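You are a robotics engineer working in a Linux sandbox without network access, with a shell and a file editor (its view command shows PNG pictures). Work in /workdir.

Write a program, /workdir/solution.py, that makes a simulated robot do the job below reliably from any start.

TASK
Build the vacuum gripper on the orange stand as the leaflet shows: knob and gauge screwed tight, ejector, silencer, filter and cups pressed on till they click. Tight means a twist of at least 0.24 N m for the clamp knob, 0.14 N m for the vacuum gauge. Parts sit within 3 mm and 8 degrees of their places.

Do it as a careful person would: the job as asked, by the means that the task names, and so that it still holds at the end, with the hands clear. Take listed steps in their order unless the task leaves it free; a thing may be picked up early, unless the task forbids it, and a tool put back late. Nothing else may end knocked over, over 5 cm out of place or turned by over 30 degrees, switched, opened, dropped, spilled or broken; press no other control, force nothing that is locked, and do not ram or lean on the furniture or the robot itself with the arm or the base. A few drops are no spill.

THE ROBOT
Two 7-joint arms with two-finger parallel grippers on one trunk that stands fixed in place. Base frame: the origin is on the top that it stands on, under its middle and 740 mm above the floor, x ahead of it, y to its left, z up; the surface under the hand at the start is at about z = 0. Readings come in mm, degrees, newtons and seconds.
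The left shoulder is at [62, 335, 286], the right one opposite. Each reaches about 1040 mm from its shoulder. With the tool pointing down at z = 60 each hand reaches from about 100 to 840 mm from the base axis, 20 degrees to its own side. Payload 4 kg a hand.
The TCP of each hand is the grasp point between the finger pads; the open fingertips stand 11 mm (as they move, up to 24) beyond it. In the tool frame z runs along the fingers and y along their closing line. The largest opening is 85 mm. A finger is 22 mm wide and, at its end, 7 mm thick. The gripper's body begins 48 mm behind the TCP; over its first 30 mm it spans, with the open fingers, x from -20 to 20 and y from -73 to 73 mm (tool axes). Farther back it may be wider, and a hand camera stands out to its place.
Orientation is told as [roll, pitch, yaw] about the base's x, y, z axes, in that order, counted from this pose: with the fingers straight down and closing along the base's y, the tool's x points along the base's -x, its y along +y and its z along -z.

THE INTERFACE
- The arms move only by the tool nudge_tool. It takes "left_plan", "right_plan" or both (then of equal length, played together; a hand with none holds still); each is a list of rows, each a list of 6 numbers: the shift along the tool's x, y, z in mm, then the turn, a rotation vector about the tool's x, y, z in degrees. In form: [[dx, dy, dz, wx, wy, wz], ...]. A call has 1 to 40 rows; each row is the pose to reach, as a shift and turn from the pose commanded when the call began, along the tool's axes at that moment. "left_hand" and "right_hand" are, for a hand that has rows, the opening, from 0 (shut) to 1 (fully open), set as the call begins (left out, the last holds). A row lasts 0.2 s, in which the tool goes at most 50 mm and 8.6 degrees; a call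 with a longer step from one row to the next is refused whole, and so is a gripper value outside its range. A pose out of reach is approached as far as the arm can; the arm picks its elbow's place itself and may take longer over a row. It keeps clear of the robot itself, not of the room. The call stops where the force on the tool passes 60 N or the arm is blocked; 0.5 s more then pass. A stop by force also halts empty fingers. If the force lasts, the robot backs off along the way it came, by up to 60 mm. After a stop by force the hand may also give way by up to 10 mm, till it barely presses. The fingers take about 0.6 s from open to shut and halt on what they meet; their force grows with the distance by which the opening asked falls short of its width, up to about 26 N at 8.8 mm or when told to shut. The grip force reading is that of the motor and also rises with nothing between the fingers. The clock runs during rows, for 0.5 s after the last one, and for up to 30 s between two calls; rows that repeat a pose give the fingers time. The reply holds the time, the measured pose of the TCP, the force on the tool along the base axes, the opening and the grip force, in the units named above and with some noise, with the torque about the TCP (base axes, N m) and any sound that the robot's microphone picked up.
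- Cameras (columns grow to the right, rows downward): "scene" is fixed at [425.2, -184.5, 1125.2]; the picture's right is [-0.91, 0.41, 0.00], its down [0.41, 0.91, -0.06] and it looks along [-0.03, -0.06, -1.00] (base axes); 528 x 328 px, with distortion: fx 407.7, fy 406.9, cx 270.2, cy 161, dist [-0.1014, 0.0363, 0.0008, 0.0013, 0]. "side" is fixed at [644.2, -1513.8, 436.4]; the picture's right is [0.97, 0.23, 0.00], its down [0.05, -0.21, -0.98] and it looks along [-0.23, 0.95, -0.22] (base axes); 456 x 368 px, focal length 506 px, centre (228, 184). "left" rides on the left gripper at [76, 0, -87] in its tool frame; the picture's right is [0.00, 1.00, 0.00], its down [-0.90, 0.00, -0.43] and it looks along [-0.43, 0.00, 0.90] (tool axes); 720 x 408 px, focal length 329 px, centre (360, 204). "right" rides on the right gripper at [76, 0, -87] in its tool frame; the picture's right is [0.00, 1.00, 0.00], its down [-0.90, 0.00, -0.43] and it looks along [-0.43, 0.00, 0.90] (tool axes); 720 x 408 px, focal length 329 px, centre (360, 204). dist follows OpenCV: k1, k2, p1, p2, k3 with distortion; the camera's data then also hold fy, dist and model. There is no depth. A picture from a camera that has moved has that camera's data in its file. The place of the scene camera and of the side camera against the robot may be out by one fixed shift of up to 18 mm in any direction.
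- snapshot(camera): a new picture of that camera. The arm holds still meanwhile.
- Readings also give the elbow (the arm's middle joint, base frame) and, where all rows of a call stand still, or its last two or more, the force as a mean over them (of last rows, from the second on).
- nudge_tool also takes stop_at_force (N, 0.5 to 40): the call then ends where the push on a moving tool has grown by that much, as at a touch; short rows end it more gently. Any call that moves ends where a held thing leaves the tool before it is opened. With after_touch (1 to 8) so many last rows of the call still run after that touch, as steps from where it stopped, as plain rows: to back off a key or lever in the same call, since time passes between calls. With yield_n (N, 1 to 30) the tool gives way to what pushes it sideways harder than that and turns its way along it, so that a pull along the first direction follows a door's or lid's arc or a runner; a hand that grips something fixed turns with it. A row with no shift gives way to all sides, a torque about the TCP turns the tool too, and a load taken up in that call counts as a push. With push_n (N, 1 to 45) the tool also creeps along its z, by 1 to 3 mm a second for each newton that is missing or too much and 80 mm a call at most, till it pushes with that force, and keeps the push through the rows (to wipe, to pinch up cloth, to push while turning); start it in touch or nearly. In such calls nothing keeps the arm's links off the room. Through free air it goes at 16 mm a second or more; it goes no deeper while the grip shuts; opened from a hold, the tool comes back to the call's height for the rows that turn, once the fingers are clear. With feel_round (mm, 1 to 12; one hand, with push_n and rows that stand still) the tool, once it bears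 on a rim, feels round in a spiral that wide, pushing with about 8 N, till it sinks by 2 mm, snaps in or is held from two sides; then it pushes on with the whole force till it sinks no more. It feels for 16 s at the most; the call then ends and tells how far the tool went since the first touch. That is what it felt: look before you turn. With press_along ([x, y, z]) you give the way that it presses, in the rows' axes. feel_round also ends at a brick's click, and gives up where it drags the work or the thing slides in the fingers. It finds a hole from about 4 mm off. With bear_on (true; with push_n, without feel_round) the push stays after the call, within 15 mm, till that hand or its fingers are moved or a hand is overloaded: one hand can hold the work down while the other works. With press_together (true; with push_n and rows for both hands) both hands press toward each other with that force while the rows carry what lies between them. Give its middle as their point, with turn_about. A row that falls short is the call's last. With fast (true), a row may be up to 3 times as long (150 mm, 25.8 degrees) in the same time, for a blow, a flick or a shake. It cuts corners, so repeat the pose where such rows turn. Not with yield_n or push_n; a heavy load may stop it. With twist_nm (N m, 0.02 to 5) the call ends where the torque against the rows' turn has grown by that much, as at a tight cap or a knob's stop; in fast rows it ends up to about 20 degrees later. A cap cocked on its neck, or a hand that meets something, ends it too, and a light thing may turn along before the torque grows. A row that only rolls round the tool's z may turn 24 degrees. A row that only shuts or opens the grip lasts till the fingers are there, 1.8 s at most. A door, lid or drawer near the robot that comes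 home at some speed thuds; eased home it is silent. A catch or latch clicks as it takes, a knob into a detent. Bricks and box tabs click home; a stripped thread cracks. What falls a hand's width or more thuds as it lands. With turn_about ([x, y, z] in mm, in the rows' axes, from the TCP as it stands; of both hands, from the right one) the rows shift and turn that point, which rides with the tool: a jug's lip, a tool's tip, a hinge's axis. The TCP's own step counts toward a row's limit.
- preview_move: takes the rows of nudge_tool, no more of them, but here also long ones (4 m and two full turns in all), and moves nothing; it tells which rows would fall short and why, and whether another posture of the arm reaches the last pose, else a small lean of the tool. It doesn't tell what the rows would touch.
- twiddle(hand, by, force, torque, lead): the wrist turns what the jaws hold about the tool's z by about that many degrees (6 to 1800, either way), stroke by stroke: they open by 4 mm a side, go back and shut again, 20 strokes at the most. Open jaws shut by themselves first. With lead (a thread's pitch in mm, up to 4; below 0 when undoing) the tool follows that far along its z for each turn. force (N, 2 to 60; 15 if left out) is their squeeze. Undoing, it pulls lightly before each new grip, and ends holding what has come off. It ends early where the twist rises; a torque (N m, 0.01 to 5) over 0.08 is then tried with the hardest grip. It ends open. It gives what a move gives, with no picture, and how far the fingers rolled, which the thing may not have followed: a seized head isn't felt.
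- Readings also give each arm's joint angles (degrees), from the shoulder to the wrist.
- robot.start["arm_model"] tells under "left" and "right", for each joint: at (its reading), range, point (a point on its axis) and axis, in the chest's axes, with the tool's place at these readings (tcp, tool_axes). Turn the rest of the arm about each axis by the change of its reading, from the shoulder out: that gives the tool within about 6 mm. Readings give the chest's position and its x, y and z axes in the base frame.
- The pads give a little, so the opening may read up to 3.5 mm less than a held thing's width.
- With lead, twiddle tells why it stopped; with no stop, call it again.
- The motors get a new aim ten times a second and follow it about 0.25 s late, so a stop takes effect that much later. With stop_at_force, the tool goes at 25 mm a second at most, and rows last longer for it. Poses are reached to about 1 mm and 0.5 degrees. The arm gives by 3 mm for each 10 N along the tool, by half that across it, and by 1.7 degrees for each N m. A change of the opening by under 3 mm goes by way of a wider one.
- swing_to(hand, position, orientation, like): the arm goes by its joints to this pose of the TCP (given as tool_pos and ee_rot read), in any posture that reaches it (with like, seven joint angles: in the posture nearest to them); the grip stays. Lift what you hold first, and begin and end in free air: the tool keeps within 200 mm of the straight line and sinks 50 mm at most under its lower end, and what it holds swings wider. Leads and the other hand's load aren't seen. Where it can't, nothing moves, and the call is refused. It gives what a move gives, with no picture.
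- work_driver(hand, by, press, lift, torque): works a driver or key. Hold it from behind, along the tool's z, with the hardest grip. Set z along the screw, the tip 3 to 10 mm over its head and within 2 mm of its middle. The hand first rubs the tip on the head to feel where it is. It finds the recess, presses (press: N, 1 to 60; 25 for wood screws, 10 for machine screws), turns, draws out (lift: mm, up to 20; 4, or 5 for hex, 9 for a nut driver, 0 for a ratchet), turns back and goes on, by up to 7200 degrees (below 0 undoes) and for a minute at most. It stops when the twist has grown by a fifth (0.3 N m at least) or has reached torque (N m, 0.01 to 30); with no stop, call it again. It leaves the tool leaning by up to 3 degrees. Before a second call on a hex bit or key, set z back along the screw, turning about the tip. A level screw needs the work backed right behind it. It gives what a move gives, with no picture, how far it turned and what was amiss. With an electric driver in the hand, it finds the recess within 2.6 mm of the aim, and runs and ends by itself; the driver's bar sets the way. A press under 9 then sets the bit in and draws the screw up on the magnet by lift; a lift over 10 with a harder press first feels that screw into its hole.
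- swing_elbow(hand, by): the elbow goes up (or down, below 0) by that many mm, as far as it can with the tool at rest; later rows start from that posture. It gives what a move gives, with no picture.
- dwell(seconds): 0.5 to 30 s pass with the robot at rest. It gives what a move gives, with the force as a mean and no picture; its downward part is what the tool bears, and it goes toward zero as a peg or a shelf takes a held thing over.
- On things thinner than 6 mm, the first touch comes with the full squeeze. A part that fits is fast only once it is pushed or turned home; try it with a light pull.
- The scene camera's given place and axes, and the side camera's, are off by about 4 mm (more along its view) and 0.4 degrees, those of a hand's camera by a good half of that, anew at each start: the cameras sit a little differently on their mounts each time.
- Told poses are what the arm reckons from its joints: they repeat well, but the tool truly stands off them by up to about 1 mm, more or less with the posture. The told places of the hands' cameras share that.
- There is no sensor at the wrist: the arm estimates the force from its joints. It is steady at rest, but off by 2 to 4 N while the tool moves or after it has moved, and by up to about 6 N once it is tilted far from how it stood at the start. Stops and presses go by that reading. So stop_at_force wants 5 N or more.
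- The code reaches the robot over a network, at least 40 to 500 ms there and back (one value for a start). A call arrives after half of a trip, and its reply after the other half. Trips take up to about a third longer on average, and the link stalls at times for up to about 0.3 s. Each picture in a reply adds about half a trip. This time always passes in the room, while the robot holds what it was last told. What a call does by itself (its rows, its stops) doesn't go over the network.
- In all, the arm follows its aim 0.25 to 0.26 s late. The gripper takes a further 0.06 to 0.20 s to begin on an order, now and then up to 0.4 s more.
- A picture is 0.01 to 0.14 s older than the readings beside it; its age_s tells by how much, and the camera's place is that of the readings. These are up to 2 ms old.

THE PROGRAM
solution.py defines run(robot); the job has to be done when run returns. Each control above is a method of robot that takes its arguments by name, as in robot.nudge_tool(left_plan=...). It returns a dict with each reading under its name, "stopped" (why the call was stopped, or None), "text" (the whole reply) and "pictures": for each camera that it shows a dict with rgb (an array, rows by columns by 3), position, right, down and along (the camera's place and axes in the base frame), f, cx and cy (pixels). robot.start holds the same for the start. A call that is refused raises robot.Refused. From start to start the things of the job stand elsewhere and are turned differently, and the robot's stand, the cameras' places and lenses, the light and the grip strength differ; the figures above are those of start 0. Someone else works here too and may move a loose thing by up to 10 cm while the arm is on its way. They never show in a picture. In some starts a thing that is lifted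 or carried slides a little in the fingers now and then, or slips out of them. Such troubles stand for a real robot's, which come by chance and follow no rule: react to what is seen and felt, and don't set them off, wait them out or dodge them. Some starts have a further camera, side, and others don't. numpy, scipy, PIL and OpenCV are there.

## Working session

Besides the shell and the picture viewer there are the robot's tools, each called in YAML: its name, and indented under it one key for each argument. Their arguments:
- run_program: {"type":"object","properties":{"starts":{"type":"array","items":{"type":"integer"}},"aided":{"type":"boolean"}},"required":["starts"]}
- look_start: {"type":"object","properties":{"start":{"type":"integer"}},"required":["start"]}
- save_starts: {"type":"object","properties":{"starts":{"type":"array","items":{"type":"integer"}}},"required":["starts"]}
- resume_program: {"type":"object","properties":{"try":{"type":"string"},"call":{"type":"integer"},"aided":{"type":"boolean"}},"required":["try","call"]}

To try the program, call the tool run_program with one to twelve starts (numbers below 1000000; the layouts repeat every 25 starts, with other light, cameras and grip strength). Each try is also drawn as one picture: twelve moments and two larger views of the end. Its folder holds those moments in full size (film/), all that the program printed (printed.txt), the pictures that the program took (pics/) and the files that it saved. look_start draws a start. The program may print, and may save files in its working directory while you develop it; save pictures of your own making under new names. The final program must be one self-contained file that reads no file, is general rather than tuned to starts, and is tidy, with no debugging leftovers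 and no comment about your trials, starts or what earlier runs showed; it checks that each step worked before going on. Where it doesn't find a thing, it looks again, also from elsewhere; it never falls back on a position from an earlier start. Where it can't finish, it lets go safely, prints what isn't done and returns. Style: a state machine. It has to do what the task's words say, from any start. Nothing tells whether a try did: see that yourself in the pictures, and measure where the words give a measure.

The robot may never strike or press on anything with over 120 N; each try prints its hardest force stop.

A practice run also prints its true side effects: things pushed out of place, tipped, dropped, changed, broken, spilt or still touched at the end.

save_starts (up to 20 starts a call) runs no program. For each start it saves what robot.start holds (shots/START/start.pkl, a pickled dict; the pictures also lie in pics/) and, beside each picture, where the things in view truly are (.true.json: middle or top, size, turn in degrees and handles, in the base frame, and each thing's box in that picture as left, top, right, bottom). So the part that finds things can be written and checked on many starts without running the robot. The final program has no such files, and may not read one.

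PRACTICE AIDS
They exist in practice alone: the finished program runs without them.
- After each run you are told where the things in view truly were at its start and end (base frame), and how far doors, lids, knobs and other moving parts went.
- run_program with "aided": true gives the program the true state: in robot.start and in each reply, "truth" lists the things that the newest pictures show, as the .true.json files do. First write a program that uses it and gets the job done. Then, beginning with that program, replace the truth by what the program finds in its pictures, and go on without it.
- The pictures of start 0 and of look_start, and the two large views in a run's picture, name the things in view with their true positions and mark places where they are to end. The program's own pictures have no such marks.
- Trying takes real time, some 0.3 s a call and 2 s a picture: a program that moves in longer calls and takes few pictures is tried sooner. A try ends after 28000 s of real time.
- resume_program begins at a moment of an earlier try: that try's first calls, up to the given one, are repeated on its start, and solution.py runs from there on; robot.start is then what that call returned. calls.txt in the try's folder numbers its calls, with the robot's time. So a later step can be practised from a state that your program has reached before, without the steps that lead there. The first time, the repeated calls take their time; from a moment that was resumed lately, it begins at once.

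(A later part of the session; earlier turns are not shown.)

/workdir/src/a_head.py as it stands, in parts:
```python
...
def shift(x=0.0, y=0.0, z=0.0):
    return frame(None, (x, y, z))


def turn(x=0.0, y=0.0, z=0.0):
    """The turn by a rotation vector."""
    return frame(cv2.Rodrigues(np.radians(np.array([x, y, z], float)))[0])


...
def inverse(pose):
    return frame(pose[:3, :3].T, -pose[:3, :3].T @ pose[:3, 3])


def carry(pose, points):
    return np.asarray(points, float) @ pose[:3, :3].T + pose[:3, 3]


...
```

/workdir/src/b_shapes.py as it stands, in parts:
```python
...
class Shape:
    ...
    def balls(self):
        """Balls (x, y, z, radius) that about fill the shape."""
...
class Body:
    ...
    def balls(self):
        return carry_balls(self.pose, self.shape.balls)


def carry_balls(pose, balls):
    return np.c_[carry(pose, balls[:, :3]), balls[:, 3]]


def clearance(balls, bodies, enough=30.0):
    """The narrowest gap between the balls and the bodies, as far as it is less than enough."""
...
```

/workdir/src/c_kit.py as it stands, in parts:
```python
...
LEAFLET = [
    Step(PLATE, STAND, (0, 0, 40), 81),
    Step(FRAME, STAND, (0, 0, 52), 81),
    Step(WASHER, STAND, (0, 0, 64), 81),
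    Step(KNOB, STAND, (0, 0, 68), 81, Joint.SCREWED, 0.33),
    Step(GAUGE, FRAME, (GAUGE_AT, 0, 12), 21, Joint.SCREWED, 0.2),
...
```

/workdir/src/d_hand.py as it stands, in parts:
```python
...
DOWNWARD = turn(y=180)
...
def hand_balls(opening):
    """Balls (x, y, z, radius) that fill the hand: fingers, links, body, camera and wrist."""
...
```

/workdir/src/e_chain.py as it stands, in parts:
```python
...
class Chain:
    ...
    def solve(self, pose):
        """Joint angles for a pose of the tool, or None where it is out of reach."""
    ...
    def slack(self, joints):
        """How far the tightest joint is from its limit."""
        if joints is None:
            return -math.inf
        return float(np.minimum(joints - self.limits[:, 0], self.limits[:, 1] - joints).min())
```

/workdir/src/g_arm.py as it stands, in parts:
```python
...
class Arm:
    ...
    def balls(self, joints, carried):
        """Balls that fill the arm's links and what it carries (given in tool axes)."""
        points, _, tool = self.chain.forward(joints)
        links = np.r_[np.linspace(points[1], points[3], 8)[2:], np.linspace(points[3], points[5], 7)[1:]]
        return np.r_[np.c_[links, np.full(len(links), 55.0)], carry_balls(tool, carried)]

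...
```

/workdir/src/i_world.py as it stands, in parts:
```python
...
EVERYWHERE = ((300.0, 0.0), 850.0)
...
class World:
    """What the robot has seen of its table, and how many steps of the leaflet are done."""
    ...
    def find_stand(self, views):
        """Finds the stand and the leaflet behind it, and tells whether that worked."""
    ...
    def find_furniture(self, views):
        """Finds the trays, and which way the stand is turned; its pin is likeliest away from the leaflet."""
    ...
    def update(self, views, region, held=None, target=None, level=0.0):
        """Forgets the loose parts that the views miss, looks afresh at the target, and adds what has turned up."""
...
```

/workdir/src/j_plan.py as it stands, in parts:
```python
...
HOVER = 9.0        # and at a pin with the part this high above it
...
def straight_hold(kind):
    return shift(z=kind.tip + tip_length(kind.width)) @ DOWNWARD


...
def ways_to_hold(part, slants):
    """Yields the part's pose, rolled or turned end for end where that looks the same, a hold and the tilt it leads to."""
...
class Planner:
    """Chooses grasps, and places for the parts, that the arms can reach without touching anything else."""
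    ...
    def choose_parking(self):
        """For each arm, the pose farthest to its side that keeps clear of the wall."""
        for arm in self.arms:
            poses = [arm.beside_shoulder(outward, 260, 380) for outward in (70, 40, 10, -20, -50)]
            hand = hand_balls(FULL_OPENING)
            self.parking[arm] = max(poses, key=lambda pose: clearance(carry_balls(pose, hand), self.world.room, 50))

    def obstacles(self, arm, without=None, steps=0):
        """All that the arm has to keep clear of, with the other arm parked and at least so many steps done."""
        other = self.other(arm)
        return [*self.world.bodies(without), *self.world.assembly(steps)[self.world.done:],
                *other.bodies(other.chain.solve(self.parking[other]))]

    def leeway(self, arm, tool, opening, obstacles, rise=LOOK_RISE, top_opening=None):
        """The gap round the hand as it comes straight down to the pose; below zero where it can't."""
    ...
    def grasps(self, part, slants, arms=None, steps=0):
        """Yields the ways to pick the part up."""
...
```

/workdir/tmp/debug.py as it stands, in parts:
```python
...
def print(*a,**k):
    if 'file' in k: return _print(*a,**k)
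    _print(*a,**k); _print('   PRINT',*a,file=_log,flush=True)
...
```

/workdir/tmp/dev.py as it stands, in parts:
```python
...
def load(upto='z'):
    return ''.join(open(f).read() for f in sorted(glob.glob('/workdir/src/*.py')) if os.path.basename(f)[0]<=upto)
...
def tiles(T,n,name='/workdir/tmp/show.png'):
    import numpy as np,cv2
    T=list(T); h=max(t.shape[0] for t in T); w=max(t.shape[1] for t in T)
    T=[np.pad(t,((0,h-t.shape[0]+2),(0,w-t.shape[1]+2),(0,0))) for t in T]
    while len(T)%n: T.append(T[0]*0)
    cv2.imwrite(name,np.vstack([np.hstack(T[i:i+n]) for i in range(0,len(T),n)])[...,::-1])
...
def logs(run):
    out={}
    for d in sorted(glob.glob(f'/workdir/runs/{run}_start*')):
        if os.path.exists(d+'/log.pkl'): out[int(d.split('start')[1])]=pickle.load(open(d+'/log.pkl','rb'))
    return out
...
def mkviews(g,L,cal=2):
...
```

```bash
cd /workdir && cat src/k_job.py
```

```text
# ---------------------------------------------------------------- the job

TOUCH = 8.0
MOST_SETBACKS, MOST_TRIPS = 14, 14   # within one step of the leaflet


class State(Enum):
    SURVEY = auto()
    CHOOSE = auto()
    SEARCH = auto()
    APPROACH = auto()
    GRASP = auto()
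    CARRY = auto()
    SET_DOWN = auto()
    ALIGN = auto()
    INSERT = auto()
    SCREW = auto()
    PRESS = auto()
    VERIFY = auto()
    RECOVER = auto()
    FINISH = auto()


class Job:
    """The state machine. Each state is the method of its name, and returns the next state."""

    def __init__(self, robot):
        self.link = Link(robot)
        self.arms = [Arm(self.link, "left"), Arm(self.link, "right")]
        self.world = World(self.arms)
        self.planner = Planner(self.arms, self.world)
        self.plan = None
        self.holding = False
        self.looked_from = None
        self.last_seen = {}
        self.tries = Counter()

    def run(self):
        state = State.SURVEY
        while state is not State.FINISH:
            try:
                state = getattr(self, state.name.lower())()
            except Trouble as trouble:
                print(f"{state.name.lower()}: {trouble}")
                self.tries["setbacks"] += 1
                state = State.RECOVER if self.planner.parking and self.tries["setbacks"] < MOST_SETBACKS else State.FINISH
        self.finish()

    # -- what several states do

    @property
    def held(self):
        return Thing.at(self.plan.part.kind, self.plan.arm.pose @ inverse(self.plan.hold)) if self.holding else None

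    def look(self, arm):
        view = arm.view(arm.picture(), self.planner.other(arm).bodies())
        view.judge_paints(arm.table_colour)
        return view

    def check_hold(self):
        arm, kind = self.plan.arm, self.plan.part.kind
        if self.holding and not -6 < arm.opening - kind.width < 3:
            self.holding = False
            self.last_seen[kind] = arm.pose[:2, 3]
            raise Trouble(f"the {kind.name} is no longer in the fingers")

    def travel(self, arm, target):
        """Swings the arm to the target, round all that is known."""
        load = carry_balls(inverse(self.plan.hold), self.plan.part.shape.balls) if self.holding else NO_BALLS
        if self.holding and arm is not self.plan.arm:
            load = NO_BALLS
        way = arm.route(target, [TABLE_TOP, *self.world.bodies(), *self.planner.other(arm).bodies()], load)
        try:
            if way is None:
                raise Trouble(f"there is no clear way for the {arm.name} arm")
            for pose in way:
                arm.swing(pose)
        except Trouble:
            if self.holding:
                self.check_hold()
            self.planner.failures.append((arm.name, target))
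            raise

    def park(self, arm):
        if np.linalg.norm(difference(arm.aim, self.planner.parking[arm])) > 10:
            self.travel(arm, self.planner.parking[arm])

    def come_down_to(self, arm, pose, entry):
        """Brings the hand to the pose from straight above, where it arrives at the entry height or higher."""
        if apart(arm.aim[:3, 3], pose[:3, 3]) > 12 or np.linalg.norm(difference(arm.aim, pose)[3:]) > 16:
            self.park(self.planner.other(arm))
            self.rise(arm)
            above = arm.raised(pose, entry)
            self.travel(arm, pose if above is None else above)
        self.go(arm, pose)

    def go(self, arm, pose, **options):
        """A straight move that has to arrive."""
        arm.glide(pose, **options)
        if self.holding:
            self.check_hold()
        if np.linalg.norm(difference(arm.pose, pose)) > 4:
            self.planner.failures.append((arm.name, pose))
            raise Trouble(f"the {arm.name} hand fell short of its pose")

    def rise(self, arm):
        """Lifts the hand, and what it holds, till both are well clear of everything."""
        carried = hand_balls(arm.opening)
        if self.holding and arm is self.plan.arm:
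            carried = np.r_[carried, carry_balls(inverse(self.plan.hold), self.plan.part.shape.balls)]
        obstacles = [TABLE_TOP, *self.world.bodies()]
        heights = [height for height in range(0, 161, 10) if arm.reaches(lifted(arm.aim, height), 2)] or [0]
        height = max(heights, key=lambda height: clearance(carry_balls(lifted(arm.aim, height), carried), obstacles, 28))
        if height:
            arm.glide(lifted(arm.aim, height), step=20, rest=0)
        if self.holding:
            self.check_hold()

    def scan(self, region, height, views):
        """Adds views of the region, from as many places as it takes."""
        for arm, pose in self.planner.lookouts(region, height, views):
            try:
                self.rise(self.planner.other(arm))
                self.park(self.planner.other(arm))
                self.rise(arm)
                if arm.opening < FULL_OPENING - 3:
                    arm.grip(FULL_OPENING)
                self.travel(arm, pose)
            except Trouble as trouble:
                print(f"look round: {trouble}")
                continue
            views.append(self.look(arm))
            if region is EVERYWHERE:
                views[-1].expect(self.world.bodies())
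                self.world.inland_map = np.maximum(self.world.inland_map, map_table(views))
        self.looked_from = None
        return views

    def measure_hold(self, view):
        """Fits the held part to the view, since it may have slid. Returns the share of its edges that were found."""
        plan = self.plan
        part = Body(plan.part.shape, view.tool @ inverse(plan.hold))
        anchor = frame(view.tool[:3, :3], part.middle)
        fits = []
        for slide, pitch in ((0, 0), (5, 0), (0, 12), (0, -12), (10, 0)):
            guess = anchor @ shift(z=slide) @ turn(y=pitch) @ inverse(anchor)
            move, share = fit_edges([view], [Body(part.shape, guess @ part.pose)], (3, 0.3, 3, 0.2, 4, 0.3),
                                    (8, 5, 3, 2, 1.5), anchor=guess @ anchor)
            fits.append((share - 0.05 * bool(fits), move @ guess))
        share, move = max(fits, key=lambda fit: fit[0])
        change = difference(anchor, move @ anchor)
        if np.linalg.norm(change[:3]) < 2.5 and abs(change[4]) < 4:
            move, share = fit_edges([view], [part], (1.5, 0.2, 0.6, 0.1, 0.5, 0.2), (6, 4, 3, 2, 1.5), anchor=anchor)
        plan.hold = inverse(move @ part.pose) @ view.tool
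        return share

    def let_go(self):
        arm = self.plan.arm
        arm.grip(self.plan.part.kind.width + 11)
        self.holding = False

    # -- the states

    def survey(self):
        """Draws the hands back, calibrates their cameras and finds everything on the table."""
        world, views = self.world, []
        for arm in self.arms:
            arm.glide(lifted(arm.aim, max(350 - arm.aim[2, 3], 0)), rest=0, opening=FULL_OPENING)
            offset = arm.aim[:2, 3] - arm.chain.shoulder[:2]
            arm.glide(shift(*unit(offset) * 300 - offset) @ arm.aim, step=45)
        for yaw in (0, 50, 100):
            for arm in self.arms:
                arm.swing(shift(270, 150 * arm.side - 50, 350) @ turn(z=arm.side * yaw) @ DOWNWARD)
            for arm in self.arms:
                picture = arm.picture()
                if arm.table_colour is None:
                    arm.lens = calibrate_lens([self.link.robot.start["pictures"][arm.name], picture])
                    arm.table_colour = arm.view(picture, ()).table_colour()
                views.append(arm.view(picture, self.planner.other(arm).bodies()))
                views[-1].judge_paints(arm.table_colour)
            if world.find_stand(views):
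                break
        else:
            raise Trouble("the stand is nowhere to be seen")
        self.planner.choose_parking()
        world.expect(views)
        self.scan(EVERYWHERE, 300, views)
        views += self.scan((world.stand.middle[:2], 90), 190, [])
        world.find_furniture(views)
        world.update(views, EVERYWHERE)
        return State.CHOOSE

    def choose(self):
        if self.world.done == len(LEAFLET) or self.tries["trips"] >= MOST_TRIPS or self.tries["looks"] > 4 * MOST_TRIPS:
            return State.FINISH
        self.plan = self.planner.next_plan()
        if self.plan is None:
            return State.SEARCH
        way = difference(self.plan.arm.aim, lifted(self.plan.grasp, LOOK_RISE))
        fresh = self.looked_from is self.plan.arm and np.linalg.norm(way[:3]) < 14 and np.linalg.norm(way[3:]) < 17
        return State.GRASP if fresh else State.APPROACH

    def search(self):
        """Looks for the next step's part: where it was last, then on the assembly, then all over the table."""
        world, kind = self.world, LEAFLET[self.world.done].kind
        self.tries["searches"] += 1
        if self.tries["searches"] > 6:
            return State.FINISH
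        print(f"looking for the {kind.name}")
        if kind in self.last_seen:
            region = (self.last_seen.pop(kind), 200)
            world.update(self.scan(region, 220, []), region)
            return State.CHOOSE
        region = (world.stand.middle[:2], 130)
        views = self.scan(region, 220, [])
        world.update(views, region)
        if not any(part.kind is kind for part in world.loose):
            world.update(views, region, level=LEAFLET[min(world.done, 2)].place[2])
        if not any(part.kind is kind for part in world.loose) or self.tries["searches"] > 2:
            world.update(self.scan(EVERYWHERE, 300 - 30 * (self.tries["searches"] % 3), []), EVERYWHERE)
        return State.CHOOSE

    def approach(self):
        """Takes a close look at the part from above its grasp."""
        plan, arm, world = self.plan, self.plan.arm, self.world
        self.tries["looks"] += 1
        self.rise(self.planner.other(arm))
        self.rise(arm)
        if abs(arm.opening - wide_opening(plan.part.kind)) > 3:
            arm.grip(wide_opening(plan.part.kind))
        self.come_down_to(arm, lifted(plan.grasp, LOOK_RISE), plan.grasp[2, 3] + LOOK_RISE + 30)
        bottom = plan.part.pose[2, 3] - plan.part.shape.depth_along(-plan.part.pose[2, :3])
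        world.update([self.look(arm)], (plan.part.middle[:2], 110), target=plan.part, level=bottom * (bottom > 30))
        self.looked_from = arm
        if world.missing()[plan.part.kind]:
            print(f"the {plan.part.kind.name} isn't where it was")
            region = (plan.part.middle[:2], 130)
            world.update(self.scan(region, 220, []), region)
        return State.CHOOSE

    def grasp(self):
        plan, arm, kind = self.plan, self.plan.arm, self.plan.part.kind
        self.looked_from = None
        self.tries["trips"] += 1
        self.go(arm, lifted(plan.grasp, LOOK_RISE - 12), opening=plan.opening)
        arm.glide(plan.grasp, step=10, stop_at_force=TOUCH)
        if arm.pose[2, 3] - plan.grasp[2, 3] > 2.5:
            self.planner.failures.append((arm.name, plan.grasp))
            raise Trouble(f"the fingers met something on their way down to the {kind.name}")
        arm.grip(0)
        if not -4.5 < arm.opening - kind.width < 2:
            found = arm.opening
            arm.grip(max(plan.opening, found + 8))
            self.planner.failures.append((arm.name, plan.grasp))
            raise Trouble(f"the fingers shut to {found:.0f} mm, which is not the {kind.name}")
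        self.world.loose.remove(plan.part)
        self.holding = True
        self.go(arm, lifted(plan.grasp, 25), step=8, rest=0)
        return State.CARRY

    def carry(self):
        plan, arm = self.plan, self.plan.arm
        self.rise(arm)
        if plan.step is None:
            tool = plan.goal @ plan.hold
            self.come_down_to(arm, lifted(tool, 45), tool[2, 3] + LOOK_RISE + 10)
            return State.SET_DOWN
        self.tries["alignments"] = 0
        entry = CARRY_LEVEL + (plan.goal @ plan.hold)[2, 3] - plan.goal[2, 3]
        if plan.step.kind is FRAME:
            asides = [shift(*plan.goal[:3, 1] * side) @ self.hover_pose() for side in (-80, 80)]
            aside = next((lifted(pose, 20) for pose in asides if arm.reaches(lifted(pose, 20), 8)), None)
            if aside is not None:
                self.come_down_to(arm, aside, entry)
                self.world.refit(self.look(arm), [self.held])
                self.go(arm, lifted(self.hover_pose(), 20))
        self.come_down_to(arm, self.hover_pose(), entry)
        return State.ALIGN

    def set_down(self):
        plan, arm, world = self.plan, self.plan.arm, self.world
        view = self.look(arm)
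        self.measure_hold(view)
        world.update([view], (plan.goal[:2, 3], 70), held=self.held)
        if clearance(Body(plan.part.shape, plan.goal).balls(), world.loose) < 10:
            raise Trouble("the place on the table is taken")
        tool = plan.goal @ plan.hold
        self.go(arm, lifted(tool, 14))
        arm.glide(lifted(tool, -5), step=3, rest=0, stop_at_force=6)
        self.check_hold()
        self.let_go()
        arm.glide(lifted(arm.aim, 25), step=8, rest=0)
        world.loose.append(Thing.at(plan.part.kind, plan.goal))
        self.go(arm, lifted(tool, LOOK_RISE), opening=wide_opening(plan.part.kind))
        world.update([self.look(arm)], (plan.goal[:2, 3], 110), target=world.loose[-1])
        self.looked_from = arm
        self.last_seen[plan.part.kind] = plan.goal[:2, 3]
        return State.CHOOSE

    def hover_pose(self):
        step = self.plan.step
        return self.tool_over_seat(step.top - step.place[2] + HOVER)

    def tool_over_seat(self, height):
        """The tool's pose that has the held part this high above its seat, as they were last seen."""
        seat = self.world.seat(self.plan.step)
        yaw = 0 if self.plan.step.kind.sides else heading(self.plan.goal[:, 0]) - heading(seat[:, 0])
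        return seat @ shift(z=height) @ turn(z=yaw) @ self.plan.hold

    def height_over_seat(self):
        return self.plan.arm.pose[2, 3] - self.tool_over_seat(0)[2, 3]

    def align(self):
        """Measures the held part and its pin in one picture."""
        arm, kind = self.plan.arm, self.plan.part.kind
        self.tries["alignments"] += 1
        if self.tries["alignments"] > 3:
            raise Trouble(f"the {kind.name} doesn't go onto its pin")
        view = self.look(arm)
        self.measure_hold(view)
        if kind is not FRAME:
            self.world.refit(view, [self.held])
        if tilt_of(self.plan.hold) < 168:
            raise Trouble(f"the {kind.name} has turned in the fingers")
        return State.INSERT

    def insert(self):
        """Lowers the part over its pin, and feels for the pin where the part lands on top of it."""
        arm, step = self.plan.arm, self.plan.step
        top = step.top - step.place[2]
        self.go(arm, self.tool_over_seat(top + 4), step=5, rest=2)
        for _ in range(3):
            arm.glide(self.tool_over_seat(-3), step=3, rest=0, stop_at_force=TOUCH)
            self.check_hold()
            height = self.height_over_seat()
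            if height < (2 if step.joint is Joint.LAID else top - 2.2):
                break
            self.push(11, feel_round=4)
            if self.height_over_seat() > height - 1.5:
                self.go(arm, self.hover_pose(), step=8)
                return State.ALIGN
            height = self.height_over_seat()
            if step.joint is not Joint.LAID or height < 2:
                break
            self.plan.hold = self.plan.hold @ shift(*difference(self.tool_over_seat(height), arm.pose)[:3])
        if step.joint is Joint.LAID:
            self.let_go()
        return {Joint.LAID: State.VERIFY, Joint.SCREWED: State.SCREW, Joint.PRESSED: State.PRESS}[step.joint]

    def push(self, force, **options):
        """Pushes straight down with that force, eases off again, and tells whether a click was heard."""
        arm = self.plan.arm
        reply = arm.nudge([STILL] * 3, push_n=force, press_along=(-arm.aim[2, :3]).tolist(), **options)
        if "now the measured" not in reply["text"]:
            arm.aim = lifted(arm.pose, -0.3 * force)
            arm.glide(lifted(arm.pose, 0.3), rest=0)
        self.check_hold()
        return "snap" in reply["text"] or "click" in reply["text"]

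    def screw(self):
        """Takes the part anew, true to its thread, and turns it till it is tight."""
        arm, step = self.plan.arm, self.plan.step
        height = self.height_over_seat()
        self.let_go()
        self.plan.hold = straight_hold(step.kind)
        self.go(arm, self.tool_over_seat(height))
        for _ in range(4):
            reply = self.link.call("twiddle", hand=arm.name, by=1800, force=15, torque=step.twist, lead=1.25)
            arm.aim = arm.pose
            if reply["stopped"]:
                break
        if "torque asked" not in (reply["stopped"] or ""):
            self.last_seen[step.kind] = arm.aim[:2, 3]
            raise Trouble(f"the {step.kind.name} didn't come tight: {reply['stopped']}")
        return State.VERIFY

    def press(self):
        """Presses the part on, harder and harder, till it clicks."""
        clicked = any(self.push(force) for force in (16, 24, 32))
        self.let_go()
        self.tries["clicks"] = int(clicked)
        return State.VERIFY

    def verify(self):
        """Looks whether the part sits at its place."""
        arm, world, step = self.plan.arm, self.world, self.plan.step
        arm.glide(lifted(arm.aim, 20), step=8, rest=0)
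        self.go(arm, lifted(arm.aim, max(step.top - step.place[2], step.kind.shape.height - step.kind.tip) + 8))
        arm.grip(wide_opening(step.kind))
        view = self.look(arm)
        if step.kind is FRAME:
            world.frame_pose = world.seat(step)
        world.refit(view, [Thing.at(step.kind, world.seat(step))] if step.kind is not FRAME else [])
        seat = world.seat(step)
        fits = [(*fit_edges([view], [Body(step.kind.shape, lifted(seat, height))], (0.6, 0.6, 3, 0, 0, 3 * bool(step.kind.sides)),
                            (6, 4, 3, 2, 1.5), world.bodies()), height) for height in (0, 5, 10)]
        move, share, height = max(fits, key=lambda fit: fit[1])
        height += move[2, 3]
        print(f"{step.kind.name}: {height:.1f} mm over its seat, {share:.0%} of its edges seen")
        world.done += 1
        self.tries.clear()
        self.planner.failures.clear()
        return State.CHOOSE

    def recover(self):
        """Gets the hands into free air; a part that is still held goes back to the table."""
        self.looked_from = None
        for arm in self.arms:
            arm.aim = arm.pose
            self.rise(arm)
        if not self.holding:
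            return State.CHOOSE
        plan = self.plan = replace(self.plan, part=self.held, start=self.held.pose, step=None)
        plan.goal = self.planner.free_place(plan)
        return State.FINISH if plan.goal is None else State.CARRY

    def finish(self):
        """Lets go, takes the hands away and tells what is left to do."""
        try:
            for arm in self.arms:
                if arm in self.planner.parking:
                    self.rise(arm)
                    self.park(arm)
        except Trouble as trouble:
            print(f"finish: {trouble}")
        left = [step.kind.name for step in LEAFLET[self.world.done:]]
        print(f"Not done: {', '.join(left)}." if left else "The vacuum gripper is built.")


def run(robot):
    Job(robot).run()
```

```bash
cd /workdir && cat tmp/mk.sh tmp/debug.py tmp/dev.py tmp/truth.py tmp/t_find.py; ls runs shots | head -100
```

```text
#!/bin/bash
# mk.sh [extra python lines]
cd /workdir; cat src/*.py tmp/debug.py > solution.py; for l in "$@"; do echo "$l" >> solution.py; done
cd tmp && python3 -c "import sys; sys.path.insert(0,'..'); import solution" && echo built


# ======== development harness
import pickle,time,os,sys,traceback
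np.set_printoptions(suppress=True,precision=1,linewidth=200)
DBG=dict(n=0,pics=0,job=None,state=None,t0=time.time())
_log=open('log.txt','w')
def dlog(*a): print(*a,file=_log,flush=True)
def _extra(r):
    keys=('clock','left_','right_','chest')
    return ' | '.join(l for l in r['text'].split('\n') if l and not l.startswith(keys) and 'joints allow' not in l)[:260]
_call=Link.call
def call(self,control,**k):
    t=time.time(); DBG['n']+=1
    try: r=_call(self,control,**k)
    except Trouble as e: dlog(DBG['n'],control,k,'REFUSED',e); raise
    h=k.get('hand') or ('left' if 'left_plan' in k else 'right'); G=lambda w:np.array(r[f'{h}_{w}'])
    o={a:(round(b,2) if isinstance(b,float) else b) for a,b in k.items() if a not in('hand','position','orientation','like','press_along') and not a.endswith('plan')}
    dlog(f"{DBG['n']:4d} t={r['clock']:.0f}/{time.time()-t:.1f} {control[:5]} {h[0]} {o or ''} p={G('tool_pos')} r={G('ee_rot')} F={G('force')} w={G('width')}",(G('joint angles').round() if control=='swing_to' else ''),_extra(r))
    return r
Link.call=call
def picture(self):
    r=self.link.robot.snapshot(camera=self.name); DBG['n']+=1; DBG['pics']+=1; job=DBG['job']
    e=dict(hand=self.name,pic=r['pictures'][self.name],reading={k:v for k,v in self.link.reading.items() if k not in('pictures','arm_model')},truth=r.get('truth'),state=DBG['state'],n=DBG['n'],job=freeze(job))
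    pickle.dump(e,open(f"p{DBG['pics']:03d}.pkl",'wb')); dlog(f"{DBG['n']:4d} picture {DBG['pics']} {self.name} {DBG['state']}"); DBG['truth']=r.get('truth')
    return e['pic']
Arm.picture=picture
KINDS={k.name:k for k in list(globals().values()) if isinstance(k,Kind)}
def freeze(job):
    T=lambda t:(t.kind.name,t.pose,t.quality); w=job.world; p=job.plan
    return dict(done=w.done,furniture=[T(t) for t in w.furniture],loose=[T(t) for t in w.loose],leaflet=w.leaflet,frame=w.frame_pose,inland=w.inland_map.astype(np.uint8),
      arms=[(a.aim,a.lens,a.table_colour) for a in job.arms],holding=job.holding,
      plan=p and dict(arm=p.arm.name,part=T(p.part),start=p.start,hold=p.hold,opening=p.opening,tilt=p.tilt,goal=p.goal,step=p.step and LEAFLET.index(p.step)))
def thaw(job,f):
    T=lambda t:Thing.at(KINDS[t[0]],t[1],t[2]); w=job.world
    w.done=f['done']; w.furniture=[T(t) for t in f['furniture']]; w.loose=[T(t) for t in f['loose']]; w.stand=w.furniture[0] if w.furniture else None
    w.leaflet=f['leaflet']; w.frame_pose=f['frame']; w.inland_map=f['inland'].astype(float)
    if w.leaflet is not None: w.room+=leaflet_bodies(w.leaflet); job.planner.choose_parking()
    for a,s in zip(job.arms,f['arms']): a.aim,a.lens,a.table_colour=s
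    job.holding=f['holding']; p=f['plan']
    if p:
        part=next((t for t in w.loose if t.kind.name==p['part'][0] and np.allclose(t.pose,p['part'][1])),None) or T(p['part'])
        job.plan=Plan(job.arms[p['arm']=='right'],part,p['start'],p['hold'],p['opening'],p['tilt'],0,p['goal'],None if p['step'] is None else LEAFLET[p['step']])
def say(t): return f"{t.kind.name.split()[-1]}{t.middle.round().astype(int)}"+(f"t{tilt_of(t.pose):.0f}" if tilt_of(t.pose)>3 else '')+f"q{t.quality:.2f}"
def _wrap(name):
    f=getattr(Job,name)
    def g(self):
        DBG['job']=self; DBG['state']=name; t=time.process_time(); n=DBG['n']
        if name in('choose','grasp','carry','align','insert','verify','press','screw'): pickle.dump(dict(job=freeze(self),state=name),open(f's{n:04d}_{name}.pkl','wb'))
        dlog(f"== {name} (step {self.world.done}, call {n}, real {time.time()-DBG['t0']:.0f})")
        if DBG.get('stop') and DBG['stop'](self,name): return State.FINISH
        try: r=f(self)
        except Trouble as e: dlog('   TROUBLE',e); raise
        p=self.plan
        if name=='choose' and p: dlog(f"   plan {p.arm.name} {say(p.part)} slant {180-tilt_of(p.hold):.0f} open {p.opening} ->",'step' if p.step else p.goal[:3,3],f'cpu {time.process_time()-t:.1f}')
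        if name in('survey','search'): dlog('   ',' '.join(say(t) for t in self.world.furniture+self.world.loose),f'cpu {time.process_time()-t:.1f}')
        if name=='align': dlog('   hold',difference(straight_hold(p.part.kind) if not p.part.kind.sides else frame(p.hold[:3,:3],straight_hold(p.part.kind)[:3,3]),p.hold),'seat',self.world.seat(p.step)[:3,3],round(heading(self.world.seat(p.step)[:,0]),1))
        return r
    setattr(Job,name,g)
for _s in State:
    if _s is not State.FINISH: _wrap(_s.name.lower())
_print=print
def print(*a,**k):
    if 'file' in k: return _print(*a,**k)
    _print(*a,**k); _print('   PRINT',*a,file=_log,flush=True)
RESUME=None
def run(robot):
    if RESUME:
        folder,name=RESUME; first=pickle.load(open(f'/workdir/runs/{folder}/first.pkl','rb')); now=robot.start
        class R:
            start={**first,**{k:v for k,v in now.items() if k!='pictures'}}
            def __getattr__(s,k): return getattr(robot,k)
        pickle.dump(first,open('first.pkl','wb'))
        job=Job(R()); s=pickle.load(open(f'/workdir/runs/{folder}/{name}.pkl','rb')); thaw(job,s['job']); DBG['n']=int(name[1:5])
        job.survey=lambda:State[s['state'].upper()]
    else:
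        pickle.dump(robot.start,open('first.pkl','wb')); job=Job(robot)
    DBG['job']=job
    try: job.run()
    except Exception: dlog(traceback.format_exc()); raise
import sys,pickle,glob,time,os
sys.path.insert(0,'/workdir/tmp')
def load(upto='z'):
    return ''.join(open(f).read() for f in sorted(glob.glob('/workdir/src/*.py')) if os.path.basename(f)[0]<=upto)
def start(s): return pickle.load(open(f'/workdir/shots/{s}/start.pkl','rb'))
def tiles(T,n,name='/workdir/tmp/show.png'):
    import numpy as np,cv2
    T=list(T); h=max(t.shape[0] for t in T); w=max(t.shape[1] for t in T)
    T=[np.pad(t,((0,h-t.shape[0]+2),(0,w-t.shape[1]+2),(0,0))) for t in T]
    while len(T)%n: T.append(T[0]*0)
    cv2.imwrite(name,np.vstack([np.hstack(T[i:i+n]) for i in range(0,len(T),n)])[...,::-1])
def overlay(g,view,bodies,hiders=(),size=500,pad=8,box=None):
    import numpy as np,cv2
    P=[]
    for b in bodies:
        e=b.shape.edges(g['carry'](g['inverse'](b.pose),view.eye)); P.append(g['carry'](b.pose,e[:,:3]))
    P=np.vstack(P); P=P[view.shows(P,[*bodies,*hiders])]; uv=view.project(P)
    if len(uv)==0: return np.zeros((10,10,3),np.uint8)
    lo=np.maximum(uv.min(0).astype(int)-pad,0); hi=uv.max(0).astype(int)+pad+1
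    if box: lo,hi=np.array(box[:2]),np.array(box[2:])
    im=view.rgb[lo[1]:hi[1],lo[0]:hi[0]]; k=size/max(im.shape[:2])
    im=cv2.resize(im,None,fx=k,fy=k,interpolation=cv2.INTER_CUBIC)
    for a in (uv-lo+.5)*k-.5: cv2.circle(im,tuple(np.round(a).astype(int)),1,(0,255,255),-1)
    return im
def mkview(g,pic,pos,lens,width=85.0):
    import numpy as np
    tool=g['frame'](np.array([pic['right'],pic['down'],pic['along']]).T@g['LENS'][:3,:3].T,pos)
    v=g['View'](pic,tool@lens,[g['Body'](g['finger_shape'](min(width,85)),tool)]); v.tool=tool
    return v
def ortho(v,c,half,z,res=0.5,yaw=0):
    import numpy as np,cv2
    a=np.arange(-half[0],half[0],res); b=np.arange(-half[1],half[1],res)
    X,Y=np.meshgrid(a,-b); co,si=np.cos(np.radians(yaw)),np.sin(np.radians(yaw))
    P=np.stack([c[0]+co*X-si*Y,c[1]+si*X+co*Y,0*X+z],-1)
    im=cv2.remap(v.rgb,v.project(P).astype(np.float32),None,cv2.INTER_CUBIC)
    for t in np.arange(-400,401,20):
        u=int(round((t+half[0])/res)); w=int(round((half[1]-t)/res))
        if 0<=u<im.shape[1]: im[:6,u]=255; im[-6:,u]=255; cv2.putText(im,str(t),(u-10,18),0,.33,(0,0,255),1)
        if 0<=w<im.shape[0]: im[w,:6]=255; im[w,-6:]=255; cv2.putText(im,str(t),(8,w+4),0,.33,(0,0,255),1)
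    return im
def logs(run):
    out={}
    for d in sorted(glob.glob(f'/workdir/runs/{run}_start*')):
        if os.path.exists(d+'/log.pkl'): out[int(d.split('start')[1])]=pickle.load(open(d+'/log.pkl','rb'))
    return out
class FakeRobot:
    class Refused(Exception): pass
    def __init__(s,start): s.start=start
def mkviews(g,L,cal=2):
    link=g['Link'](FakeRobot(L['start'])); arms={h:g['Arm'](link,h) for h in ('left','right')}; V=[]
    for h,a in arms.items():
        a.lens=g['calibrate_lens']([L['start']['pictures'][h]]+[e['pic'] for e in L['log'] if e['hand']==h][:cal-1])
    for e in L['log']:
        link.reading=e['reading']; a=arms[e['hand']]; o=arms['left' if e['hand']=='right' else 'right']
        v=a.view(e['pic'],o.bodies()); v.hand=e['hand']
        if a.table_colour is None: a.table_colour=v.table_colour()
        v.judge_paints(a.table_colour); V.append(v)
    return arms,V
import json,glob
def truth(s):
    out=[]
    for c in ('scene','left','right','side'):
        try: T=json.load(open(f'/workdir/shots/{s}/pics/000_{c}.true.json'))['things']
        except FileNotFoundError: continue
        for t in T:
            if not any(o['name']==t['name'] and o['centre']==t['centre'] for o in out): out.append(t)
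    return out
if __name__=='__main__':
    for s in range(25):
        T=truth(s)
        print(s,len(T),[ (t['name'],t['centre'],t['tilt'],t['foot_top_z']) for t in T if t['tilt']!=0 or t['foot_top_z'][0]!=0 and t['name']!='washer'])
    keys=set()
    for s in range(25):
        for t in truth(s): keys|=set(t); keys.add(t['name'])
    print(keys)
from dev import *
from truth import truth
exec(load('k')); g=globals(); np.set_printoptions(suppress=True,precision=1)
for s,L in logs(sys.argv[1]).items():
    arms,V=mkviews(g,L); t0=time.time(); w=World(list(arms.values()))
    w.find_stand(V); w.find_furniture(V); w.update(V,EVERYWHERE); t1=time.time()
    print(s,w.stand.pose[:3,3],round(heading(w.stand.pose[:,0]),1),[round(pin_merit(V,w.stand.pose@turn(z=y),[]),2) for y in (0,90,180,270)],'leaflet',w.leaflet[:2,3],round(heading(w.leaflet[:,0]),1),[(x.kind.name,round(float(x.quality),2)) for x in w.furniture],round(t1-t0,1))
    out=[]
    for x in w.loose:
        t=min((t for t in truth(s%25) if t['name']==x.kind.name),key=lambda t:apart(t['centre'],x.middle))
        out.append(f"{x.kind.name.split()[-1]} {x.quality:.2f} e{np.linalg.norm(t['centre']-x.middle):.1f}"+(f" t{tilt_of(x.pose):.0f}/{t['tilt']}" if abs(tilt_of(x.pose)-t['tilt'])>5 else '')+(f" y{wrap(heading(x.pose[:,0])-t['yaw']):.0f}" if x.kind.sides else ''))
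    print('  ',len(w.loose),', '.join(out))
    P=Planner(list(arms.values()),w); P.choose_parking(); t0=time.time(); views=list(V)
    for a,p in P.lookouts(EVERYWHERE,300,views):
        v=View(V[0].__dict__|{'f':329,'cx':360,'cy':204},p@LENS,[Body(finger_shape(85),p)]); views.append(v); print('    look',a.name,p[:3,3],round(heading(-p[:,0])),end=';')
    print(round(time.time()-t0,1)); t0=time.time()
    p=P.next_plan(); print('   plan',p and (p.arm.name,p.part.kind.name,p.part.middle,p.goal[:3,3],bool(p.step)),round(time.time()-t0,1))
runs:
003_start8
004_start8
005_start8
006_start8
009_start8
010_start8
011_start8
012_start8
013_start100
013_start104
013_start110
013_start113
013_start116
013_start122

shots:
0
1
10
11
12
13
14
15
16
17
18
19
2
20
21
22
23
24
25
26
27
28
29
3
30
31
32
33
34
35
36
37
38
39
4
40
41
42
43
44
45
46
47
48
49
5
50
51
52
53
54
55
56
57
58
59
6
60
61
62
63
64
7
8
9
```

```bash
cd /workdir && cat > tmp/t_dbg.py <<'E'
from dev import *
from truth import truth
exec(load('k')); g=globals(); np.set_printoptions(suppress=True,precision=1,linewidth=200)
L=logs('013')[100]
arms,V=mkviews(g,L); w=World(list(arms.values()))
w.find_stand(V); w.find_furniture(V); w.update(V,EVERYWHERE)
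P=Planner(list(arms.values()),w); P.choose_parking()
for a in P.arms:
    print(a.name,P.parking[a][:3,3],a.chain.solve(P.parking[a]))
    ob=P.obstacles(a)
    pose=shift(400,a.side*250,300)@DOWNWARD
    j=a.chain.solve(pose); print(j,a.chain.slack(j))
    b=a.balls(j,hand_balls(85.))
    print([round(clearance(b,[o],500)) for o in ob])
    print(b[:12])
E
python3 tmp/t_dbg.py
```

```text
left [227.3 130.8 380. ] [49.7 -7.4  0.  99.9 -0.  87.5  0.2]
[ 13.1   6.7   0.  100.7   0.   72.6 166.9] 8.06740657529815
[363, 290, 10, 500, 30, 287, -29, 417, 500, 336, 500, 364, 500, 500, 301, 500, 500, 500, 500, 500, 333, 500, 448, 500, 414, 461, 488, 470, 500]
[[ 75.1 332.1 405.2  55. ]
 [ 82.  330.5 464.9  55. ]
 [ 88.8 328.9 524.6  55. ]
 [ 95.7 327.3 584.4  55. ]
 [102.5 325.7 644.1  55. ]
 [109.4 324.1 703.8  55. ]
 [157.8 311.8 688.1  55. ]
 [206.2 299.4 672.3  55. ]
 [254.7 287.1 656.6  55. ]
 [303.1 274.7 640.9  55. ]
 [351.6 262.4 625.2  55. ]
 [400.  250.  609.5  55. ]]
right [ 149.1 -574.3  380. ] [-70.2  -7.4  -0.   99.9  -0.   87.5   0.2]
[ 13.1   6.7  -0.  100.7   0.   72.6 166.9] 8.079912364655314
[363, 290, 500, 10, 281, 328, 330, 210, 290, 356, 275, 281, 294, 293, 469, 330, 312, 263, 275, 291, 312, 328, 281, 271, 253, 248, 500, 284, 244]
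[[  75.1 -332.1  405.2   55. ]
 [  82.  -330.5  464.9   55. ]
 [  88.8 -328.9  524.6   55. ]
 [  95.7 -327.3  584.3   55. ]
 [ 102.5 -325.7  644.    55. ]
 [ 109.4 -324.2  703.7   55. ]
 [ 157.8 -311.8  688.    55. ]
 [ 206.3 -299.4  672.3   55. ]
 [ 254.7 -287.1  656.6   55. ]
 [ 303.2 -274.7  640.9   55. ]
 [ 351.6 -262.4  625.2   55. ]
 [ 400.1 -250.   609.5   55. ]]
```

```bash
cd /workdir && cat >> tmp/t_dbg.py <<'E'
print(w.stand.pose[:3,3],w.leaflet)
for a in P.arms: print(carry(inverse(w.leaflet),a.chain.shoulder))
tiles([L['start']['pictures'][c]['rgb'] for c in ('scene','side') if c in L['start']['pictures']]+[V[0].rgb,V[1].rgb],2)
E
python3 tmp/t_dbg.py | tail -7
```

```text
 [ 400.1 -250.   609.5   55. ]]
[ 390.7 -175.7   -0.5] [[  0.7   0.7   0.  452.4]
 [ -0.7   0.7  -0.  -25.3]
 [ -0.    0.    1.    0. ]
 [  0.    0.    0.    1. ]]
[-528.9  -16.6  285.8]
[ -70.7 -491.6  285.8]
```

View /workdir/tmp/show.png

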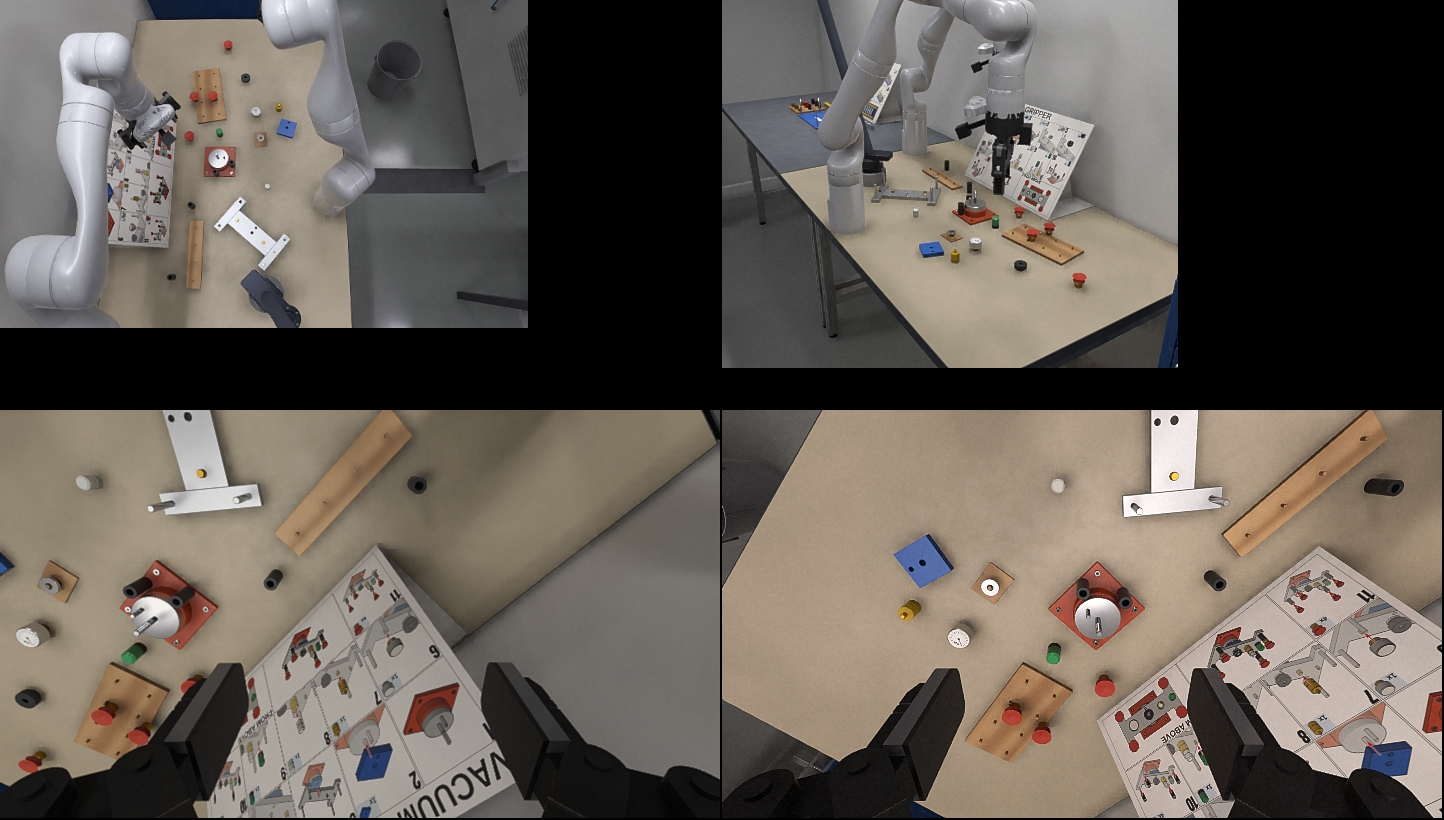

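```bash
cd /workdir && sed -i 's/np.linspace(points\[1\], points\[3\], 8)\[2:\]/np.linspace(points[1], points[3], 8)[3:]/' src/g_arm.py && cat > tmp/t_dbg.py <<'E'
from dev import *
from truth import truth
exec(load('k')); g=globals(); np.set_printoptions(suppress=True,precision=1,linewidth=200)
L=logs('013')[100]
arms,V=mkviews(g,L); w=World(list(arms.values()))
w.find_stand(V); w.find_furniture(V); w.update(V,EVERYWHERE)
P=Planner(list(arms.values()),w); P.choose_parking()
for part in w.loose:
    t0=time.time()
    G=list(P.grasps(part,[0]))
    print(part.kind.name,part.middle,len(G),round(time.time()-t0,2),clearance(carry_balls(part.pose@straight_hold(part.kind),hand_balls(part.kind.width+14)),[part]))
    if not G:
      for a in P.arms:
        print('   ',[round(P.leeway(a,p@h,part.kind.width+8,P.obstacles(a,part)),1) for p,h,t in ways_to_hold(part,[0])])
E
python3 tmp/t_dbg.py
```

```text
gripper frame [154.9 -92.   28.6] 2 0.01 6.99999999999996
adapter plate [ 318.9 -409.7    6. ] 4 0.01 7.000000000000045
ejector [ 388.5 -442.4   17. ] 23 0.04 7.099999999999931
stem sleeve [225.4 165.8  17.8] 0 0.08 7.099999999999988
    [-1.0, -1.0, -1.0, -1.0, -1.0, -1.0, -1.0, -1.0, -1.0, -1.0, -1.0, -1.0, -1.0, -1.0, -1.0, -1.0, -1.0, -1.0, -1.0, -1.0, -1.0, -1.0, -1.0, -1.0]
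    [-77.0, -77.0, -77.0, -77.0, -77.0, -1.0, -77.0, -77.0, -77.0, -77.0, -77.0, -77.0, -77.0, -77.0, -77.0, -77.0, -77.0, -77.0, -77.0, -77.0, -77.0, -77.0, -77.0, -77.0]
clamp knob [ 548.4 -439.9    8.1] 23 0.04 7.199999999999931
silencer [ 222.7 -224.8   11.8] 23 0.05 6.9999999999999885
air filter [ 460.2 -239.8   15.9] 45 0.1 7.099999999999988
washer [ 353.  -322.5   14.7] 45 0.09 7.206405344921051
suction cup [ 567.2 -309.6   22.3] 23 0.05 7.133407243394376
stem sleeve [343.3 -17.   18. ] 45 0.09 7.099999999999995
suction cup [ 618.6 -265.7   13.5] 0 0.08 7.133407243394429
    [-1.0, -1.0, -1.0, -1.0, -1.0, -1.0, -1.0, -1.0, -1.0, -1.0, -1.0, -1.0, -1.0, -1.0, -1.0, -1.0, -1.0, -1.0, -1.0, -1.0, -1.0, -1.0, -1.0, -1.0]
    [-1.0, -1.0, -1.7, -1.7, -1.7, -1.7, -1.7, -1.7, -1.7, -1.7, -1.7, -1.7, -1.7, -1.7, -1.7, -1.7, -1.7, -1.7, -1.7, -1.7, -1.7, -1.7, -1.7, -1.7]
suction cup [ 518.3 -161.6   13.5] 45 0.09 7.133407243394429
vacuum gauge [ 427.5 -374.2   12.8] 22 0.04 7.09999999999999
stem sleeve [ 364.9 -139.6   26. ] 3 0.16 7.09999999999996
stem sleeve [ 351.2 -195.6   25.7] 3 0.17 7.099999999999988
```

```bash
cd /workdir && sed -i 's/arm.beside_shoulder(outward, 260, 380) for outward/arm.beside_shoulder(outward, 260, 480) for outward/' src/j_plan.py && cat > tmp/t_dbg.py <<'E'
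from dev import *
from truth import truth
exec(load('k')); g=globals(); np.set_printoptions(suppress=True,precision=1,linewidth=200)
L=logs('013')[100]
arms,V=mkviews(g,L); w=World(list(arms.values()))
w.find_stand(V); w.find_furniture(V); w.update(V,EVERYWHERE)
P=Planner(list(arms.values()),w); P.choose_parking()
print([a.chain.solve(P.parking[a]) for a in P.arms],P.arms[0].chain.limits.T)
for step in LEAFLET:
    for a in P.arms:
        seat, obstacles = w.seat(step), P.obstacles(a, steps=LEAFLET.index(step))
        hold=straight_hold(step.kind)
        print(step.kind.name,a.name,[round(P.leeway(a,seat@turn(z=y)@hold,step.kind.width+10,obstacles,step.top - step.place[2] + HOVER)) for y in range(0,360,30)])
E
python3 tmp/t_dbg.py
```

```text
[array([ 49.7,  -5.8,   0. ,  80.1,  -0. , 105.7,   0.2]), array([-70.2,  -5.8,  -0. ,  80.1,  -0. , 105.7,   0.2])] [[-175. -126. -175.    2. -175. -117. -175.]
 [ 175.  126.  175.  145.  175.  117.  175.]]
adapter plate left [-1, 10, -2, -2, 7, -1, -1, 10, -2, -2, 7, -1]
adapter plate right [-1, 10, -1, -2, 7, -1, -1, 10, -1, -2, 7, -1]
gripper frame left [5, 2, 2, 5, 2, 2, 5, 2, 2, 5, 2, 2]
gripper frame right [5, 2, -1, 5, 2, 2, 5, 2, 2, 5, 2, 2]
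washer left [0, 0, 0, 0, 0, 0, 0, 0, 0, 0, 0, 0]
washer right [0, 0, -1, 0, 0, 0, 0, 0, 0, 0, 0, 0]
clamp knob left [9, 9, 9, 9, 9, 9, 9, 9, 9, 9, 9, 9]
clamp knob right [9, 9, -1, 9, 9, 9, 9, 9, 9, 9, 9, 9]
vacuum gauge left [10, 5, 10, 8, 10, 5, 10, 5, 10, 8, 10, 5]
vacuum gauge right [10, 6, -1, 8, 10, 5, 10, 5, 10, 8, 10, 5]
ejector left [5, 5, 2, 0, 2, 5, 5, 5, 2, 0, 2, 5]
ejector right [5, 5, 2, 0, 2, 5, 5, 5, 2, 0, 2, 5]
silencer left [6, 6, 6, 6, 6, 6, 6, 6, 6, 6, 6, 6]
silencer right [6, 6, 6, 6, 6, 6, 6, 6, 6, 6, 6, 6]
air filter left [2, 9, 1, -5, 1, 9, 2, 9, 1, -5, 1, 9]
air filter right [2, 9, 1, -1, 1, 9, 2, 9, 1, -5, 1, 9]
stem sleeve left [-1, 8, 8, 8, 8, 8, 8, 8, 8, 8, 8, 8]
stem sleeve right [8, 8, -1, 8, 8, 8, 8, 8, 8, 8, 8, 8]
stem sleeve left [8, 8, 8, 8, 8, 8, 8, 8, 8, 8, 8, 8]
stem sleeve right [8, 8, -1, 8, 8, 8, 8, 8, 8, 8, 8, 8]
stem sleeve left [-1, 8, 8, 8, 8, 8, 8, 8, 8, 8, 8, 8]
stem sleeve right [8, 8, 8, -1, 8, 8, 8, 8, 8, 8, 8, 8]
stem sleeve left [8, 8, 8, 8, 8, 8, 8, 8, 8, 8, 8, 8]
stem sleeve right [8, 8, 8, -1, 8, 8, 8, 8, 8, 8, 8, 8]
suction cup left [-1, 10, 10, 10, 10, 10, 10, 10, 10, 10, 10, 10]
suction cup right [10, 10, -1, 10, 10, 10, 10, 10, 10, 10, 10, 10]
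suction cup left [10, 10, 10, 10, 10, 10, 10, 10, 10, 10, 10, 10]
suction cup right [10, 10, -1, 10, 10, 10, 10, 10, 10, 10, 10, 10]
suction cup left [-1, 10, 10, 10, 10, 10, 10, 10, 10, 10, 10, 10]
suction cup right [10, 10, 10, -1, 10, 10, 10, 10, 10, 10, 10, 10]
suction cup left [10, 10, 10, 10, 10, 10, 10, 10, 10, 10, 10, 10]
suction cup right [10, 10, 10, -1, 10, 10, 10, 10, 10, 10, 10, 10]
```

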